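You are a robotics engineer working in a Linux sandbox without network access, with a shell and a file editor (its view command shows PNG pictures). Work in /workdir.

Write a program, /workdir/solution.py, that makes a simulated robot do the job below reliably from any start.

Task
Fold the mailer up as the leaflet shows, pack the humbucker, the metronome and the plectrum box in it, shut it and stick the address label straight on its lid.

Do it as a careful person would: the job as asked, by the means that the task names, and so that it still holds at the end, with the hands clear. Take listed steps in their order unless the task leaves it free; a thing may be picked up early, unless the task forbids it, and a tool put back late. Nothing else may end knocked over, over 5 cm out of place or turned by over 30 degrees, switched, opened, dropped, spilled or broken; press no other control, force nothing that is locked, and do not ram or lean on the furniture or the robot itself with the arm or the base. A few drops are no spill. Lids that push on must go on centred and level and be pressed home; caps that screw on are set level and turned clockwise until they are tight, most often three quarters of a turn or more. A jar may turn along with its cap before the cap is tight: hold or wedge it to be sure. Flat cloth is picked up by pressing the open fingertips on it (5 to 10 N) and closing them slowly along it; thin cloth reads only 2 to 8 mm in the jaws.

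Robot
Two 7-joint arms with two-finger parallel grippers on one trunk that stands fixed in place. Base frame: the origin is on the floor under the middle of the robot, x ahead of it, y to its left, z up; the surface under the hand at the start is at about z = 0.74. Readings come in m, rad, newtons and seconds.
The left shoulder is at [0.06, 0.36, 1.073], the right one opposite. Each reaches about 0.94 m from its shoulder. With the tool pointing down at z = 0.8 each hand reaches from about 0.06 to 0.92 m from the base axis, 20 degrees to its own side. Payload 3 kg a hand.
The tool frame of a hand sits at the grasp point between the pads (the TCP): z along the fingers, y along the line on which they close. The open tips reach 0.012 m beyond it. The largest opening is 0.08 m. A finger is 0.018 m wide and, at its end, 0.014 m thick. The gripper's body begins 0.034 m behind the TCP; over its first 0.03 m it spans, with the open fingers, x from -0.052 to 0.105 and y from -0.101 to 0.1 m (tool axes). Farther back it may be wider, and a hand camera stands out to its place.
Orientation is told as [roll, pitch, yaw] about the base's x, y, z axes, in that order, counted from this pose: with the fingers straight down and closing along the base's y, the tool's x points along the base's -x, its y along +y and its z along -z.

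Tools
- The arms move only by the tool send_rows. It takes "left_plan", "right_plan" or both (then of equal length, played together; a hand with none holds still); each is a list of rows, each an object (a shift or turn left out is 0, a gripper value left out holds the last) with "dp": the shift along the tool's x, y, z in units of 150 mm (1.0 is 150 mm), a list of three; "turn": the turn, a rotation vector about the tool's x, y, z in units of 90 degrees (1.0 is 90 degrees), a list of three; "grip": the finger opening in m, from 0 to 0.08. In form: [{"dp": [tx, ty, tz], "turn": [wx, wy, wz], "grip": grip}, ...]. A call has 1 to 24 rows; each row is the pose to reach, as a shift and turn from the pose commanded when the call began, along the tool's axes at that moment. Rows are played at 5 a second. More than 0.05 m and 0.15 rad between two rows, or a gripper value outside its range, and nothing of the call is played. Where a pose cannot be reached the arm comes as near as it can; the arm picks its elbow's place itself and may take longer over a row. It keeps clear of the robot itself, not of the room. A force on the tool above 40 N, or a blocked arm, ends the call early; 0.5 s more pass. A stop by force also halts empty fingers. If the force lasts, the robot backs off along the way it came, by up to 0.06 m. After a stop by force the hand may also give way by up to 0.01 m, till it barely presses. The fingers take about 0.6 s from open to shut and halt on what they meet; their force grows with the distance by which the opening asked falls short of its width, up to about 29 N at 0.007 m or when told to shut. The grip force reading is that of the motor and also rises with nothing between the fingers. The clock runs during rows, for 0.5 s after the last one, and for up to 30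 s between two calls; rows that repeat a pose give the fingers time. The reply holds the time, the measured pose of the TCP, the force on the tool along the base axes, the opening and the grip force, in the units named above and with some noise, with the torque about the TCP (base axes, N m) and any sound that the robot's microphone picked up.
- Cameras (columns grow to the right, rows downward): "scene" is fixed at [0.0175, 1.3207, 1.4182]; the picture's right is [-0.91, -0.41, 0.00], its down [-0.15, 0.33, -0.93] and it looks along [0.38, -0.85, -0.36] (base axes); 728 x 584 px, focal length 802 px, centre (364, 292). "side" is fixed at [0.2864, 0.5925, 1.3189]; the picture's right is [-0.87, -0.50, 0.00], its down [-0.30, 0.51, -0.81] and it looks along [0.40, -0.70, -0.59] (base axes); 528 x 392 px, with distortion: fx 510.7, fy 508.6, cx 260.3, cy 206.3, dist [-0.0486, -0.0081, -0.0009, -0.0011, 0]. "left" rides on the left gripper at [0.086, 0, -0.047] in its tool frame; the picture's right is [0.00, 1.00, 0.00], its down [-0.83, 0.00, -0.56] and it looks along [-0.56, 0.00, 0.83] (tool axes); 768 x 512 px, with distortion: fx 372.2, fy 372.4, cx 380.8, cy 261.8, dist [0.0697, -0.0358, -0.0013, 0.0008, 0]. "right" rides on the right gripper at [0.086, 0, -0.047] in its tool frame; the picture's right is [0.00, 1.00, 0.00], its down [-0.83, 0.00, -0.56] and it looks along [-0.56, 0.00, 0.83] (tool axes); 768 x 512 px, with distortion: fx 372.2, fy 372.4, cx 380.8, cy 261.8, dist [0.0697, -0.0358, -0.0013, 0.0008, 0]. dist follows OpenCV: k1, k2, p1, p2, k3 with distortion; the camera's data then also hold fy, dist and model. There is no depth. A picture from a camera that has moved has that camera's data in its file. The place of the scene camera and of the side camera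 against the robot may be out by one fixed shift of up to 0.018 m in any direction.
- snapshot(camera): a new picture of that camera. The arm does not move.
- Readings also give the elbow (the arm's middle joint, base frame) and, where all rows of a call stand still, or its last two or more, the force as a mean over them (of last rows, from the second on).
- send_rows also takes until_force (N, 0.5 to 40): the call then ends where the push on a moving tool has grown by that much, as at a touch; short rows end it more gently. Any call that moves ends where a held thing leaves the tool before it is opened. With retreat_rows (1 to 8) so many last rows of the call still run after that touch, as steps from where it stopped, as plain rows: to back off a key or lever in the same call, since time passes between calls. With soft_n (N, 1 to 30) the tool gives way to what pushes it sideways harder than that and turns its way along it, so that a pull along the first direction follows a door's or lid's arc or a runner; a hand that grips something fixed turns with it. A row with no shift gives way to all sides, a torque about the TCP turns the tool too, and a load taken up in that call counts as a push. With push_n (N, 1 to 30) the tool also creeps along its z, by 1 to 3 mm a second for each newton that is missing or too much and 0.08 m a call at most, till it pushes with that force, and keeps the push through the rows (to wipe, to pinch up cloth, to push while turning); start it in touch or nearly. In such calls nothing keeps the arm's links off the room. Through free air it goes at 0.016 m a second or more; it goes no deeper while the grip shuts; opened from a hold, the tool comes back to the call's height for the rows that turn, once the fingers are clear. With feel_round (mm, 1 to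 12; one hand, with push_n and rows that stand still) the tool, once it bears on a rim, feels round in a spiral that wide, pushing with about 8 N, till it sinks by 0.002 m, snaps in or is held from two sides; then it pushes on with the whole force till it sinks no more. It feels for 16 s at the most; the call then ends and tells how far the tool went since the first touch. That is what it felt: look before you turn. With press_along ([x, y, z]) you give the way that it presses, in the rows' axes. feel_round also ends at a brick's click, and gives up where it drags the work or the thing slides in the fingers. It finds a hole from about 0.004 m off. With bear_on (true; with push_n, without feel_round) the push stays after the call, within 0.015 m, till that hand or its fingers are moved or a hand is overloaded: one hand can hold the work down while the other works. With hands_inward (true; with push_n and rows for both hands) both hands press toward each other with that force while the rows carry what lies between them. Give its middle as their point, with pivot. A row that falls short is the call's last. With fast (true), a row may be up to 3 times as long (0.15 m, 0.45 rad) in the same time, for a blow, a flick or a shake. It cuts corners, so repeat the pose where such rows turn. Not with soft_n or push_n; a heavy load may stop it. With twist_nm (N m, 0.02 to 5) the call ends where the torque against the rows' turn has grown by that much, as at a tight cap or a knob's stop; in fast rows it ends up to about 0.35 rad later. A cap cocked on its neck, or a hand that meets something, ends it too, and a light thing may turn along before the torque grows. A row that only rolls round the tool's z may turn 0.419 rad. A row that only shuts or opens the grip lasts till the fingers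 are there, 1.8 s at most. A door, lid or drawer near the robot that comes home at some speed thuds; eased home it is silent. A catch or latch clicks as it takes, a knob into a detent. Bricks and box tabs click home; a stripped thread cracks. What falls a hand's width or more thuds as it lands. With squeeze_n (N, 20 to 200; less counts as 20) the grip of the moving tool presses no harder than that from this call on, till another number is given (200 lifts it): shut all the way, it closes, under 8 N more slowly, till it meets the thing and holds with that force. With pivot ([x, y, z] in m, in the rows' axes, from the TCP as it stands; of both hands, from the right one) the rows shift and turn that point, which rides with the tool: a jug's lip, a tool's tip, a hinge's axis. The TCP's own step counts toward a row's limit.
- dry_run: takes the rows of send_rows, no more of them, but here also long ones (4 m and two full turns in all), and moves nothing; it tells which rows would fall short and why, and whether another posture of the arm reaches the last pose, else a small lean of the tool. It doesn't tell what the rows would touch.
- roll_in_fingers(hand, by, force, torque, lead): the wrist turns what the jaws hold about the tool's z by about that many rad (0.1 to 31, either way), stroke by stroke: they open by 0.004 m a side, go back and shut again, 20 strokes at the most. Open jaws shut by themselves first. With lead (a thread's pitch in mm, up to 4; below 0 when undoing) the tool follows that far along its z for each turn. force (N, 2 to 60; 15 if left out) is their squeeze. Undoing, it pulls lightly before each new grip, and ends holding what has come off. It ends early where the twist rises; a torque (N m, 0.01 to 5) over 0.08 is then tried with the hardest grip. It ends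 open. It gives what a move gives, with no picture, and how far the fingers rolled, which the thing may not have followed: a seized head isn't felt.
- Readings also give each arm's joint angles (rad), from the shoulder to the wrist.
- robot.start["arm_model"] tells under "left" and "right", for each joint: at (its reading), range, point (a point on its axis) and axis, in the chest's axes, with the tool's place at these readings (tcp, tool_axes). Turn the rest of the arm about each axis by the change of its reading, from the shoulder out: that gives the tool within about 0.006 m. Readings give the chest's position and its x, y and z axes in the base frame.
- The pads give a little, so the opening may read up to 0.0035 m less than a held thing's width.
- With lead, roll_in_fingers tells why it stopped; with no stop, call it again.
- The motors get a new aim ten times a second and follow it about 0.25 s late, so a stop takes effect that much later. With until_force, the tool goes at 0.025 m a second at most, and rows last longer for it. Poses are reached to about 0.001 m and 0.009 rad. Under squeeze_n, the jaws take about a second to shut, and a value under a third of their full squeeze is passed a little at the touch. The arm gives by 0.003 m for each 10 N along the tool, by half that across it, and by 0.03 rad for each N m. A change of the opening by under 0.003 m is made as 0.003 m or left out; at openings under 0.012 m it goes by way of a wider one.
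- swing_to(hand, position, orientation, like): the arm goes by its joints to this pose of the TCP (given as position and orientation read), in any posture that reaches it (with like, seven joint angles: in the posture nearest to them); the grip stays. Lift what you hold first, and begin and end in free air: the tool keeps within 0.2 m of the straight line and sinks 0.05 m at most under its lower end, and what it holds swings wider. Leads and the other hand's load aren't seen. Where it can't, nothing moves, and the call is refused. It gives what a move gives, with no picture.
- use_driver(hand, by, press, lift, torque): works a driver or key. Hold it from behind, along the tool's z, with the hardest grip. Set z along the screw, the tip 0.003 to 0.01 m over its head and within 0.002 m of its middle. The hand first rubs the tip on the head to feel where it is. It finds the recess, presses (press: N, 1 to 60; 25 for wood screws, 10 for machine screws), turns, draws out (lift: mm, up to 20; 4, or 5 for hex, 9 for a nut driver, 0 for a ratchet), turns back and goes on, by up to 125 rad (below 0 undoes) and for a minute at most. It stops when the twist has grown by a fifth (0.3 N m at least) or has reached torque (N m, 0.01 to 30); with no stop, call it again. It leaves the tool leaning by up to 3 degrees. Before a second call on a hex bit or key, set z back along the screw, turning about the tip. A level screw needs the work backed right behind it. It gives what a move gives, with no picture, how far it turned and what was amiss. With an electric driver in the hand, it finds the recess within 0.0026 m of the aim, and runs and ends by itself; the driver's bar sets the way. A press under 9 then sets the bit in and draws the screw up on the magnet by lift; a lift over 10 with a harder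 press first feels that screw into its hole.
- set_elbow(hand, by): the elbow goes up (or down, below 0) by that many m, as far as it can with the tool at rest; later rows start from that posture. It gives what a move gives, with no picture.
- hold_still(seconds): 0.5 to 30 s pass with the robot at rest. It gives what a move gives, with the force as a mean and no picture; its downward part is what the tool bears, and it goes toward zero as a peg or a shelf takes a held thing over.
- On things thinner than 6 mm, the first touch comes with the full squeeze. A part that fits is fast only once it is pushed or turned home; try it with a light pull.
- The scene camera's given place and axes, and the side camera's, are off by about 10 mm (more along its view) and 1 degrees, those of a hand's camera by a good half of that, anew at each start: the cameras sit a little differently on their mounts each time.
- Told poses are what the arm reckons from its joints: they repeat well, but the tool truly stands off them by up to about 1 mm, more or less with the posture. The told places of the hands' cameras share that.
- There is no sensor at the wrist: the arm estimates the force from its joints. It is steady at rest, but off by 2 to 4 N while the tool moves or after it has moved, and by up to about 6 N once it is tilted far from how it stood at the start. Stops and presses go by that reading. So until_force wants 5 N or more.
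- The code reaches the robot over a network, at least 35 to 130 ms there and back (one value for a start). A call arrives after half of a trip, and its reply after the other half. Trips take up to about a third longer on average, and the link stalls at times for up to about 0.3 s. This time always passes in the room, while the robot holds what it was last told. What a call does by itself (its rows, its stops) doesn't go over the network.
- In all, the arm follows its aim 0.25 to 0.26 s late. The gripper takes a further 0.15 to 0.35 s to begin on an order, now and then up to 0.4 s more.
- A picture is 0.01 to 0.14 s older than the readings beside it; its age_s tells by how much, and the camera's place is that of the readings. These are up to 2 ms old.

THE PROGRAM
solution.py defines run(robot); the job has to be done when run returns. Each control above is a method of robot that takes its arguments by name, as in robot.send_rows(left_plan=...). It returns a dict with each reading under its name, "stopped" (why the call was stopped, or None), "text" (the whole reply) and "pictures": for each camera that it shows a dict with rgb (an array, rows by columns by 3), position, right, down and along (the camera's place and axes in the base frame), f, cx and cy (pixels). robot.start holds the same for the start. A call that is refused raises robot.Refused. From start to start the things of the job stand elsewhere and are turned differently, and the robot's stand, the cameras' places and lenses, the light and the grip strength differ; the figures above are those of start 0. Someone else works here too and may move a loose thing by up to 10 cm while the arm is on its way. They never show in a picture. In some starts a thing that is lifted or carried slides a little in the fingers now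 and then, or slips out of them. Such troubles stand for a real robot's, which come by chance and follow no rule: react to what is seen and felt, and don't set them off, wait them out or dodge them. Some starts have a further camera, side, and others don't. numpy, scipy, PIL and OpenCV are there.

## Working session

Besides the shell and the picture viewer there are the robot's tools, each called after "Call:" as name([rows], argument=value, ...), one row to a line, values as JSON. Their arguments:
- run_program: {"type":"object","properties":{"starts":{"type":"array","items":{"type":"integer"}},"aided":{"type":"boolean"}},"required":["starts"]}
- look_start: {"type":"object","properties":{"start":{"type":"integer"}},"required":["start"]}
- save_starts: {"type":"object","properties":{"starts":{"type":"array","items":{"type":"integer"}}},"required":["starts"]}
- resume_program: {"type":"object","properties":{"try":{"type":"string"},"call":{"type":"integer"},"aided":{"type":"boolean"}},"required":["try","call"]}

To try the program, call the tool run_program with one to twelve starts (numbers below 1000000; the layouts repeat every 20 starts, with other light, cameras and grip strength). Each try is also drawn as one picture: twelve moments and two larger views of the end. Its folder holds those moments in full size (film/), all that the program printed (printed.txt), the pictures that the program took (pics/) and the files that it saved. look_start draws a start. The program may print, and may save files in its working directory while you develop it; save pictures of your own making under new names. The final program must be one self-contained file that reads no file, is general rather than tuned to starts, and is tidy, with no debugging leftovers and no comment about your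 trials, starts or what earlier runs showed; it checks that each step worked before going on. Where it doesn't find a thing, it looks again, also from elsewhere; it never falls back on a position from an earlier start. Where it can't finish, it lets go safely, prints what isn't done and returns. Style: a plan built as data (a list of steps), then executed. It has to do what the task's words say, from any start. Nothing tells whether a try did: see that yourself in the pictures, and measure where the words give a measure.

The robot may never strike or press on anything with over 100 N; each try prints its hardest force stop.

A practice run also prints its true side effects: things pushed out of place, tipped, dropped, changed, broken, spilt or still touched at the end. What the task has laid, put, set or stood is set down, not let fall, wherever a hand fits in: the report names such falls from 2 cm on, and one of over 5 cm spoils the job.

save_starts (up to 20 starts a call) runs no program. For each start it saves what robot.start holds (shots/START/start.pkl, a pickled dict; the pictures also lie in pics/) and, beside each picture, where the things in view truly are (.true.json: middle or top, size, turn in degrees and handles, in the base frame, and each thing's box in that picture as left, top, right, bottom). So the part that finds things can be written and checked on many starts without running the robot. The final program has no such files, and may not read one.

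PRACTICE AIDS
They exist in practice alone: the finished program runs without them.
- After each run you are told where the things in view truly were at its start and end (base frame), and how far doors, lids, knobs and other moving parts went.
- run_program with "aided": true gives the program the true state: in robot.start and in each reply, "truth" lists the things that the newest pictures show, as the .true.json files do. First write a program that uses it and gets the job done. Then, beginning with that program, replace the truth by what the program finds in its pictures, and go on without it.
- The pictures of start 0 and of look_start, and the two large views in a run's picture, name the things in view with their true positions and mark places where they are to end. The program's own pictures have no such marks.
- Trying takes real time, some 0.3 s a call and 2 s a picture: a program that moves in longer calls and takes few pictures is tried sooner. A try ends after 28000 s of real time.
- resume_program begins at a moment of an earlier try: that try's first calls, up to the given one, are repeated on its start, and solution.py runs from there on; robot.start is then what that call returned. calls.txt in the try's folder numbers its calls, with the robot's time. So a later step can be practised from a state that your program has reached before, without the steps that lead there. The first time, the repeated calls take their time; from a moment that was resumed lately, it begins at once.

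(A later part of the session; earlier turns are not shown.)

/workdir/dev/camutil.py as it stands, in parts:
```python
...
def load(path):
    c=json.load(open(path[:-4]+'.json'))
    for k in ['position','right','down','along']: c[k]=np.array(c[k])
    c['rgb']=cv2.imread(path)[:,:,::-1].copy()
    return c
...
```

View /workdir/v/a.png

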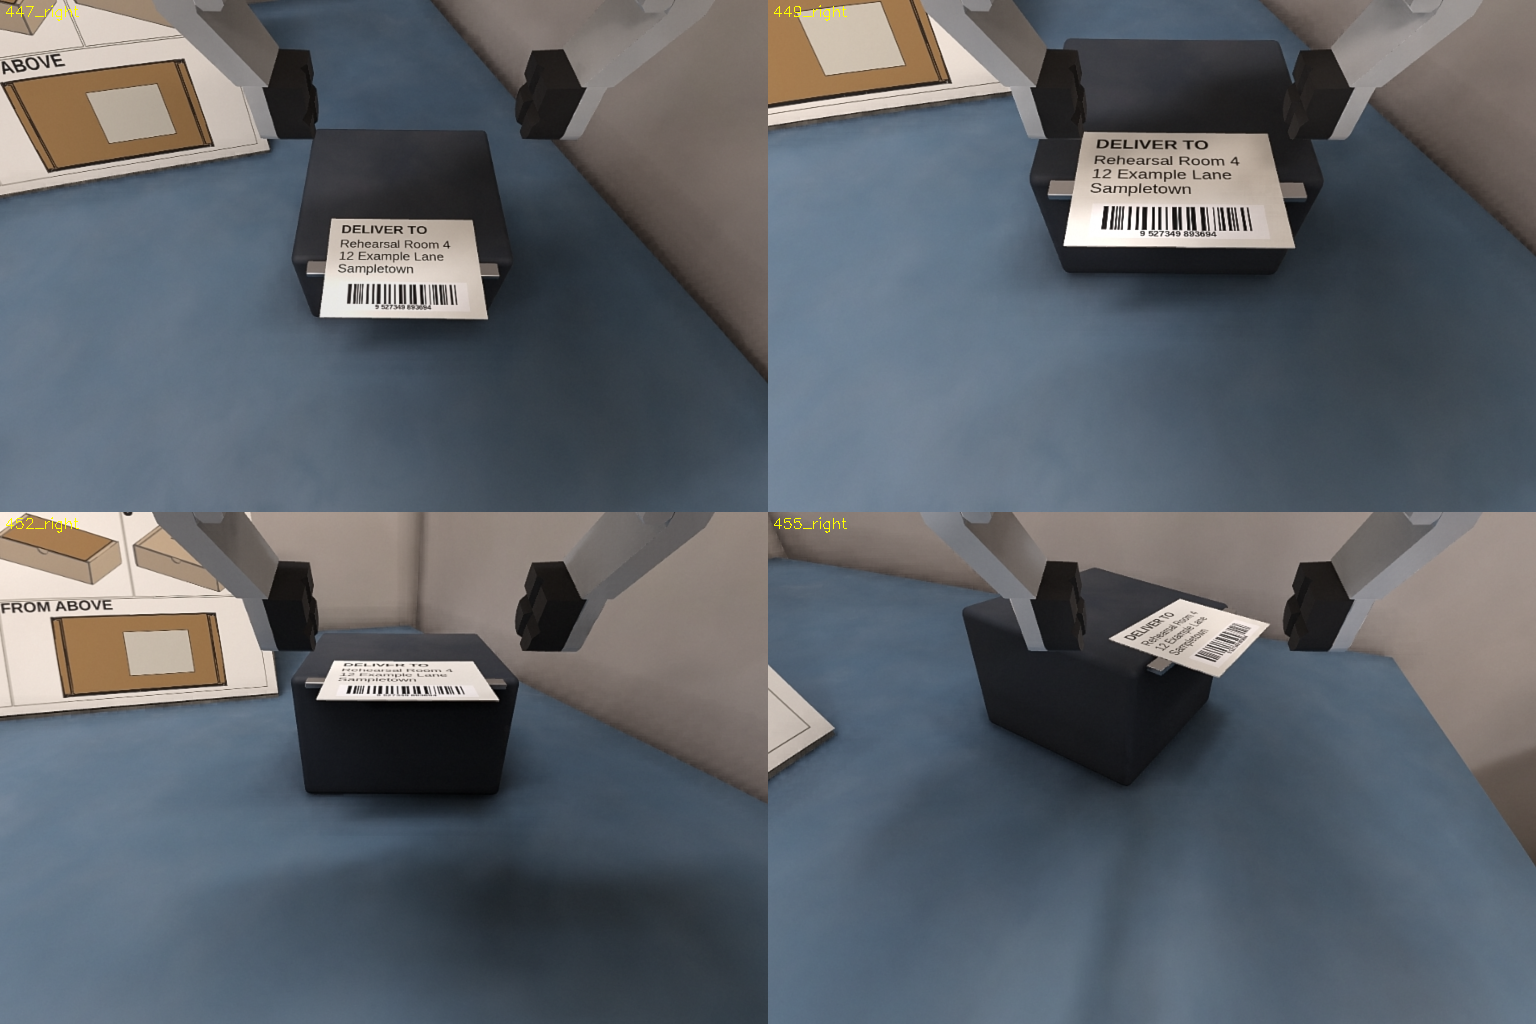

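```bash
cd /workdir; cat dev/camutil.py; python - <<'EOF'
import pickle,json,glob,numpy as np,cv2
names=set()
for k in range(20):
    st=pickle.load(open(f'shots/{k}/start.pkl','rb'))
    T={}
    for f in glob.glob(f'shots/{k}/pics/*.true.json'):
        d=json.load(open(f))
        for t in (d if isinstance(d,list) else d.get('things',d)): T[t['name']]=t; names.add(t['name'])
    print(k,list(st['pictures']),[(n,T[n]['centre'],T[n].get('yaw'),T[n].get('size')) for n in T if 'leaf' in n or 'label' in n and 'feeder' not in n])
print(sorted(names))
EOF
```

```text
import json,numpy as np,cv2
def load(path):
    c=json.load(open(path[:-4]+'.json'))
    for k in ['position','right','down','along']: c[k]=np.array(c[k])
    c['rgb']=cv2.imread(path)[:,:,::-1].copy()
    return c
def project(c,P):
    d=np.asarray(P,float)-c['position']
    z=d@c['along'];x=d@c['right']/z;y=d@c['down']/z
    if 'dist' in c:
        k1,k2,p1,p2,k3=c['dist'];r2=x*x+y*y
        g=1+k1*r2+k2*r2*r2+k3*r2**3
        x,y=x*g+2*p1*x*y+p2*(r2+2*x*x),y*g+p1*(r2+2*y*y)+2*p2*x*y
    return np.stack([c['f']*x+c['cx'],c.get('fy',c['f'])*y+c['cy']],-1)
def rect(c,o,ex,ey,xr,yr,res):
    xs=np.arange(xr[0],xr[1],res);ys=np.arange(yr[1],yr[0],-res)
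    X,Y=np.meshgrid(xs,ys)
    P=np.array(o)+X[...,None]*ex+Y[...,None]*ey
    uv=project(c,P).astype(np.float32)
    return cv2.remap(c['rgb'],uv[...,0],uv[...,1],cv2.INTER_CUBIC)
0 ['scene', 'right', 'left', 'side'] [('address label', [0.628, -0.329, 0.816], -107.0, [0.08, 0.06, 0.0])]
1 ['scene', 'right', 'left', 'side'] [('address label', [0.647, -0.33, 0.816], -109.0, [0.08, 0.06, 0.0])]
2 ['scene', 'right', 'left', 'side'] [('address label', [0.676, -0.323, 0.816], -82.0, [0.08, 0.06, 0.0])]
3 ['scene', 'right', 'left', 'side'] [('address label', [0.454, -0.343, 0.816], -96.0, [0.08, 0.06, 0.0])]
4 ['scene', 'right', 'left', 'side'] [('address label', [0.523, -0.366, 0.816], -119.0, [0.08, 0.06, 0.0])]
5 ['scene', 'right', 'left', 'side'] [('address label', [0.362, -0.435, 0.816], -105.0, [0.08, 0.06, 0.0])]
6 ['scene', 'right', 'left', 'side'] [('address label', [0.483, -0.409, 0.816], -61.0, [0.08, 0.06, 0.0]), ('leaflet', [0.876, 0.048, 0.873], -99.0, [0.42, 0.193, 0.265])]
7 ['scene', 'right', 'left', 'side'] [('address label', [0.581, -0.386, 0.816], -61.0, [0.08, 0.06, 0.0])]
8 ['scene', 'right', 'left', 'side'] [('address label', [0.493, -0.454, 0.816], -56.0, [0.08, 0.06, 0.0])]
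9 ['scene', 'right', 'left', 'side'] [('address label', [0.631, -0.321, 0.816], -90.0, [0.08, 0.06, 0.0])]
10 ['scene', 'right', 'left', 'side'] [('address label', [0.629, -0.36, 0.816], -70.0, [0.08, 0.06, 0.0])]
11 ['scene', 'right', 'left', 'side'] [('address label', [0.543, -0.342, 0.816], -123.0, [0.08, 0.06, 0.0])]
12 ['scene', 'right', 'left', 'side'] [('address label', [0.587, -0.417, 0.816], -60.0, [0.08, 0.06, 0.0]), ('leaflet', [0.86, -0.06, 0.873], -93.0, [0.42, 0.193, 0.265])]
13 ['scene', 'right', 'left', 'side'] [('address label', [0.588, -0.298, 0.816], -106.0, [0.08, 0.06, 0.0])]
14 ['scene', 'right', 'left', 'side'] [('address label', [0.591, -0.385, 0.816], -107.0, [0.08, 0.06, 0.0])]
15 ['scene', 'right', 'left', 'side'] [('address label', [0.421, -0.349, 0.816], -103.0, [0.08, 0.06, 0.0]), ('leaflet', [0.776, -0.106, 0.873], -101.0, [0.42, 0.193, 0.265])]
16 ['scene', 'right', 'left', 'side'] [('address label', [0.423, -0.272, 0.816], -91.0, [0.08, 0.06, 0.0])]
17 ['scene', 'right', 'left', 'side'] [('address label', [0.607, -0.364, 0.816], -114.0, [0.08, 0.06, 0.0])]
18 ['scene', 'right', 'left', 'side'] [('address label', [0.423, -0.335, 0.816], -93.0, [0.08, 0.06, 0.0])]
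19 ['scene', 'right', 'left', 'side'] [('address label', [0.371, -0.398, 0.816], -79.0, [0.08, 0.06, 0.0]), ('leaflet', [0.782, 0.07, 0.873], -86.0, [0.42, 0.193, 0.265])]
['address label', 'humbucker', 'label feeder', 'leaflet', 'mailer', 'mailer back wall', 'mailer front wall', 'mailer inside', 'mailer left back ear', 'mailer left front ear', 'mailer left inner wall', 'mailer left lid wing', 'mailer left outer wall', 'mailer left wall top', 'mailer lid', 'mailer right back ear', 'mailer right front ear', 'mailer right inner wall', 'mailer right lid wing', 'mailer right outer wall', 'mailer right wall top', 'mailer tuck flap', 'metronome', 'patch lead', 'patch plug', 'plectrum box', 'power lead', 'power plug']
```

```bash
cd /workdir; ls; wc -l dev/*.py sim/*.py; cat dev/base.py
```

```text
dev
dump.py
last.sh
pics
runs
shots
sim
solution.py
start0
v
   177 dev/base.py
    20 dev/camutil.py
    23 dev/e1.py
    40 dev/e10.py
    35 dev/e11.py
    41 dev/e12.py
    11 dev/e13.py
     6 dev/e14.py
     6 dev/e15.py
    18 dev/e16.py
     9 dev/e17.py
    10 dev/e18.py
    12 dev/e19.py
    32 dev/e2.py
    11 dev/e20.py
     9 dev/e21.py
    18 dev/e22.py
    25 dev/e23.py
    19 dev/e24.py
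    17 dev/e25.py
     7 dev/e26.py
     9 dev/e27.py
    11 dev/e28.py
     7 dev/e29.py
    44 dev/e3.py
     7 dev/e30.py
     7 dev/e31.py
    11 dev/e32.py
     3 dev/e33.py
     9 dev/e34.py
    54 dev/e4.py
    21 dev/e5.py
    53 dev/e6.py
    23 dev/e7.py
    29 dev/e8.py
    28 dev/e9.py
    15 dev/geomfit.py
    15 dev/mont.py
    14 dev/r1.py
    18 dev/roll_old.py
   202 dev/steps.py
     9 sim/k1.py
    48 sim/kin.py
    19 sim/kp.py
   248 sim/lsim.py
    13 sim/t0.py
    28 sim/t1.py
    17 sim/t10.py
    19 sim/t11.py
    10 sim/t12.py
    21 sim/t13.py
    15 sim/t14.py
    26 sim/t15.py
    26 sim/t2.py
     9 sim/t3.py
     6 sim/t4.py
     9 sim/t5.py
     8 sim/t6.py
     9 sim/t7.py
     6 sim/t8.py
    13 sim/t9.py
  1685 total
import re, math, os, pickle, time
import numpy as np, cv2
from scipy.spatial.transform import Rotation as Rot, Slerp

DOWN = np.diag([-1.0, 1.0, -1.0])
d2r = math.radians
def rx(a): return Rot.from_rotvec([d2r(a),0,0]).as_matrix()
def ry(a): return Rot.from_rotvec([0,d2r(a),0]).as_matrix()
def rz(a): return Rot.from_rotvec([0,0,d2r(a)]).as_matrix()
def rpy2R(o): return Rot.from_euler('xyz', o).as_matrix() @ DOWN
def R2rpy(R): return Rot.from_matrix(R @ DOWN).as_euler('xyz')
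def rotvec(R): return Rot.from_matrix(R).as_rotvec()
def V(*a): return np.array(a,float)
np.set_printoptions(precision=4,suppress=True,linewidth=200)
HANDS=('left','right')

def split(R,h):
    """lean vector and heading of the tool, the heading within the wrist's range"""
    z=-R[:,2]; ax=V(-z[1],z[0],0); n=np.linalg.norm(ax); t=ax/n*math.atan2(n,z[2]) if n>1e-9 else ax
    Y=Rot.from_rotvec(-t).as_matrix()@R@DOWN; k=1 if h=='right' else -1
    return np.append(t,k*((k*math.atan2(Y[1,0],Y[0,0])+2.2)%(2*math.pi)-2.2))
def join(x): return Rot.from_rotvec(x[:3]).as_matrix()@rz(math.degrees(x[3]))@DOWN
class Bot:
    def __init__(s,robot):
        s.robot=robot; s.r=robot.start; s.cmd={}; s.T={}; s.clicks=0
        s.note(robot.start)
        for h in HANDS: s.sync(h)
    def note(s,r):
        if 'left_position' in r: s.r=r
        s.fresh=set()
        for t in r.get('truth',[]) or []:
            s.T[t['name']]=t; s.fresh.add(t['name'])
        return r
    def pose(s,h): return np.array(s.r[h+'_position']), rpy2R(s.r[h+'_orientation'])
    def force(s,h): return np.array(s.r[h+'_ft_force'])
    def sync(s,h): s.cmd[h]=s.pose(h)
    def swing(s,h,p,R,g=None,fam=None):
        k=1 if h=='right' else -1; az=math.atan2(k*p[1]+0.36,p[0]-0.06)
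        q7=float(az-k*split(R,h)[3]); fam=fam or ('B' if R[0,2]>0.25 else 'N')
        kw={'like':{'B':[az-0.6,0.4,0.6,2.6,-1.9,0.55,q7+1.9],'N':[az+0.3,0.4,-0.3,2.3,0.0,0.8,q7],'C':[az+.9,.5,-.7,2.4,1.7,.4,q7-1.7]}[fam]}
        s.note(s.robot.swing_to(hand=h,position=[float(x) for x in p],orientation=[float(x) for x in R2rpy(R)],**kw))
        s.wait(0.5); s.sync(h); s.to(h,p,R,g); s.where(h)
    def fine(s,h,p,R=None,**kw):
        s.to(h,p,R,**kw); p,R=s.cmd[h]; s.sync(h); return s.to(h,p,R)
    def move(s,step=0.03,astep=0.12,grip=None,**kw):
        """left=[(p,R[,grip])...], right=[...]"""
        paths={h:kw.pop(h) for h in HANDS if h in kw}
        n=max(len(p) for p in paths.values())
        rows={h:[] for h in paths}
        cur={h:s.cmd[h] for h in paths}
        for i in range(n):
            tg={h:paths[h][min(i,len(paths[h])-1)] for h in paths}
            k=1
            for h in paths:
                k=max(k,math.ceil(np.linalg.norm(tg[h][0]-cur[h][0])/step-1e-6),math.ceil(max(np.linalg.norm(split(tg[h][1],h)-split(cur[h][1],h)),np.linalg.norm(rotvec(cur[h][1].T@tg[h][1])))/astep-1e-6))
            for h in paths:
                w0=split(cur[h][1],h); w=split(tg[h][1],h)-w0
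                for j in range(1,k+1):
                    rows[h].append((cur[h][0]+(tg[h][0]-cur[h][0])*j/k,join(w0+w*j/k),tg[h][2] if len(tg[h])>2 else None))
                cur[h]=tg[h][:2]
        N=len(next(iter(rows.values())))
        a=-24
        while a+24<N:
            a+=24; plans={}
            for h in rows:
                p0,R0=s.cmd[h]; pl=[]
                for p,R,g in rows[h][a:a+24]:
                    d={'dp':[float(x) for x in R0.T@(p-p0)/0.15],'turn':[float(x) for x in rotvec(R0.T@R)/(math.pi/2)]}
                    if g is not None: d['grip']=float(g)
                    pl.append(d)
                plans[h+'_plan']=pl
            r=s.note(s.robot.send_rows(**plans,**kw))
            extra=[l for l in r['text'].split('\n') if l and not l.startswith(('left_','right_','chest','time','left joints allow','right joints allow','truth','stops so far')) and 'as much as was asked' not in l]
            if extra: print('   >>',extra)
            if 'click' in r['text']: s.clicks+=1
            if r['stopped'] and 'left the tool' in r['stopped']:
                for h in HANDS:
                    rows.setdefault(h,[s.cmd[h]+(None,)]*N); s.sync(h)
                a+=int(re.search(r'row (\d+)',r['text']).group(1))-1-24; continue
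            for h in rows: s.cmd[h]=rows[h][a:a+24][-1][:2]
            if 'out of reach' in r['text'] and getattr(s,'lenient',0): [s.where(h) for h in HANDS]
            elif 'out of reach' in r['text'] or (r['stopped'] and 'until_force' not in kw and 'twist_nm' not in kw):
                for h in HANDS: s.where(h)
                s.snap('scene'); s.show('abort'); pad(); raise SystemExit
            if r['stopped'] or 'push_n' in kw or 'soft_n' in kw:
                for h in rows: s.sync(h)
                if r['stopped']: return r
        return r
    def to(s,h,p=None,R=None,g=None,**kw):
        p=s.cmd[h][0] if p is None else np.array(p,float); R=s.cmd[h][1] if R is None else R
        return s.move(**{h:[(p,R) if g is None else (p,R,g)]},**kw)
    def by(s,h,d,**kw): return s.to(h,s.cmd[h][0]+np.array(d),**kw)
    def lift(s,h,dz=0.03):
        s.by(h,[0,0,dz]); s.wait(0.5); s.sync(h)
    def grip(s,h,g,**kw): return s.to(h,g=g,**kw)
    def snap(s,c):
        r=s.note(s.robot.snapshot(camera=c)); return r['pictures'][c]
    def wait(s,t): return s.note(s.robot.hold_still(seconds=t))
    def show(s,tag=''):
        a=' '.join(f"{''.join(w[0] for w in n.split()[1:]).upper()}={t['now']:.0f}" for n,t in sorted(s.T.items()) if 'now' in t and n in s.fresh and abs(t['now'])>=1.5)
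        m=s.T.get('mailer',{})
        print(f"[{s.r['time']:.1f}] {tag}: {a} | {m.get('centre')} {m.get('yaw')} t{m.get('tilt')} | FL {s.r['left_ft_force']} FR {s.r['right_ft_force']}")
    def where(s,h):
        print('   ',h,s.r[h+'_position'],np.round(np.degrees(s.r[h+'_orientation']),1),'cmd err',np.round((s.pose(h)[0]-s.cmd[h][0])*1000,1),'w',s.r[h+'_gripper_width'],'q',s.r[h+'_joint angles'])

def truth_frame(b):
    """mailer frame from the truth list"""
    m=b.T['mailer']; O=np.array(m['centre']); yaw=m['yaw']
    best=[]
    for n,(u,v) in {'mailer left inner wall':(-158,0),'mailer right inner wall':(158,0),'mailer left wall top':(-151.1,0),'mailer right wall top':(151.1,0),'mailer left outer wall':(-98.3,0),'mailer right outer wall':(98.3,0)}.items():
        if n in b.fresh and 'pivot' in b.T[n]:
            d=np.array(b.T[n]['pivot'])-O
            if np.hypot(*d[:2])>0.08:
                a=math.degrees(math.atan2(d[1],d[0]))+(180 if u<0 else 0)
                best.append((a-yaw+180)%360-180)
    if best: yaw+=float(np.clip(np.mean(best),-0.5,0.5))
    O[2]=0.74
    return O,rz(yaw)
def pad():
    if 'lsim' not in globals(): print('\n'*2+' '*3000)

class Frame:
    """mailer frame, mm"""
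    def __init__(s,O,M): s.O=np.array(O,float); s.M=M
    def W(s,u,v,z): return s.O+s.M@V(u,v,z)/1000
    def loc(s,p): return s.M.T@(np.array(p)-s.O)*1000
    def R(s,cam,lean=0,to=0):
        """camera side towards angle cam (deg from +u), hand's top leaning by lean towards angle to"""
        ax=rz(to+90)@V(1,0,0)
        return s.M@Rot.from_rotvec(ax*d2r(lean)).as_matrix()@rz(cam+180)@DOWN
    def at(s,pt,R,off=(0,0,12)):
        """tcp pose that puts the tool point off (mm) at pt"""
        return (s.W(*pt)-R@V(*off)/1000,R)
def press(b,h,F,pt,R,g,n=25):
    b.to(h,*F.at((pt[0],pt[1],90),R),g=g)
    b.fine(h,*F.at((pt[0],pt[1],pt[2]+6),R))
    b.to(h,*F.at((pt[0],pt[1],pt[2]-6),R),until_force=6,step=0.001)
    b.to(h,push_n=n,bear_on=True); b.wait(1)
def ang(b,*names):
    return ' '.join(f"{n}={b.T['mailer '+n]['now']:.0f}" for n in names if 'mailer '+n in b.fresh)
def rep(b,F,h,off,tag):
    p,Rm=b.pose(h); print('    pt',F.loc(p+Rm@V(*off)/1000).round(1),'w',b.r[h+'_gripper_width'],end=' '); b.show(tag)
def ysign(F,R,d):
    """sign of tool y that points along d (mailer frame)"""
    return float(np.sign((F.M.T@R)[:,1]@V(*d)))
def touch(b,h,F,pt,R,off,g=None):
    b.to(h,*F.at((pt[0],pt[1],70),R,off),g=g)
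    b.fine(h,*F.at((pt[0],pt[1],6),R,off))
    b.to(h,*F.at((pt[0],pt[1],-5),R,off),until_force=6,step=0.001)
    p,Rm=b.pose(h); z=F.loc(p+Rm@V(*off)/1000)[2]; print('   touch z',round(z,2),b.force(h))
    b.fine(h,*F.at((pt[0],pt[1],z+3),R,off))
    return z
def hold(b,h,F,pt,R,g,deep=7,off=(0,0,12)):
    """position-controlled press; pt z is the surface under the tool point"""
    b.to(h,*F.at((pt[0],pt[1],pt[2]+70),R,off),g=g)
    b.to(h,*F.at((pt[0],pt[1],pt[2]+4),R,off))
    b.to(h,*F.at((pt[0],pt[1],pt[2]-deep),R,off),step=0.002)
def sweep(theta,L,lean,d,half=1.4):
    """fingertip corner (outward, up) that holds a flap of length L at angle theta"""
    a,l=d2r(theta),d2r(lean); p=V(math.cos(a),math.sin(a)); n=V(math.sin(a),-math.cos(a))
    q=L*p+half*n+d*V(-math.sin(l),-math.cos(l)) if theta<90-lean else (L-d)*p+half*n
    return q[0],q[1]+1.4
def angles(b,tag,cams=('scene',)):
    for c in cams: b.snap(c)
    b.show(tag)
def dry(b,**paths):
    plans={}
    for h,pl in paths.items():
        p0,R0=b.cmd[h]
        plans[h+'_plan']=[{'dp':[float(x) for x in R0.T@(p-p0)/0.15],'turn':[float(x) for x in rotvec(R0.T@R)/(math.pi/2)]} for p,R in pl]
    try: r=b.robot.dry_run(**plans)
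    except b.robot.Refused as e: return 'REFUSED '+str(e)
    return r['text']
def run(robot):
    try: run_(robot)
    except SystemExit: pass
    pad()
```

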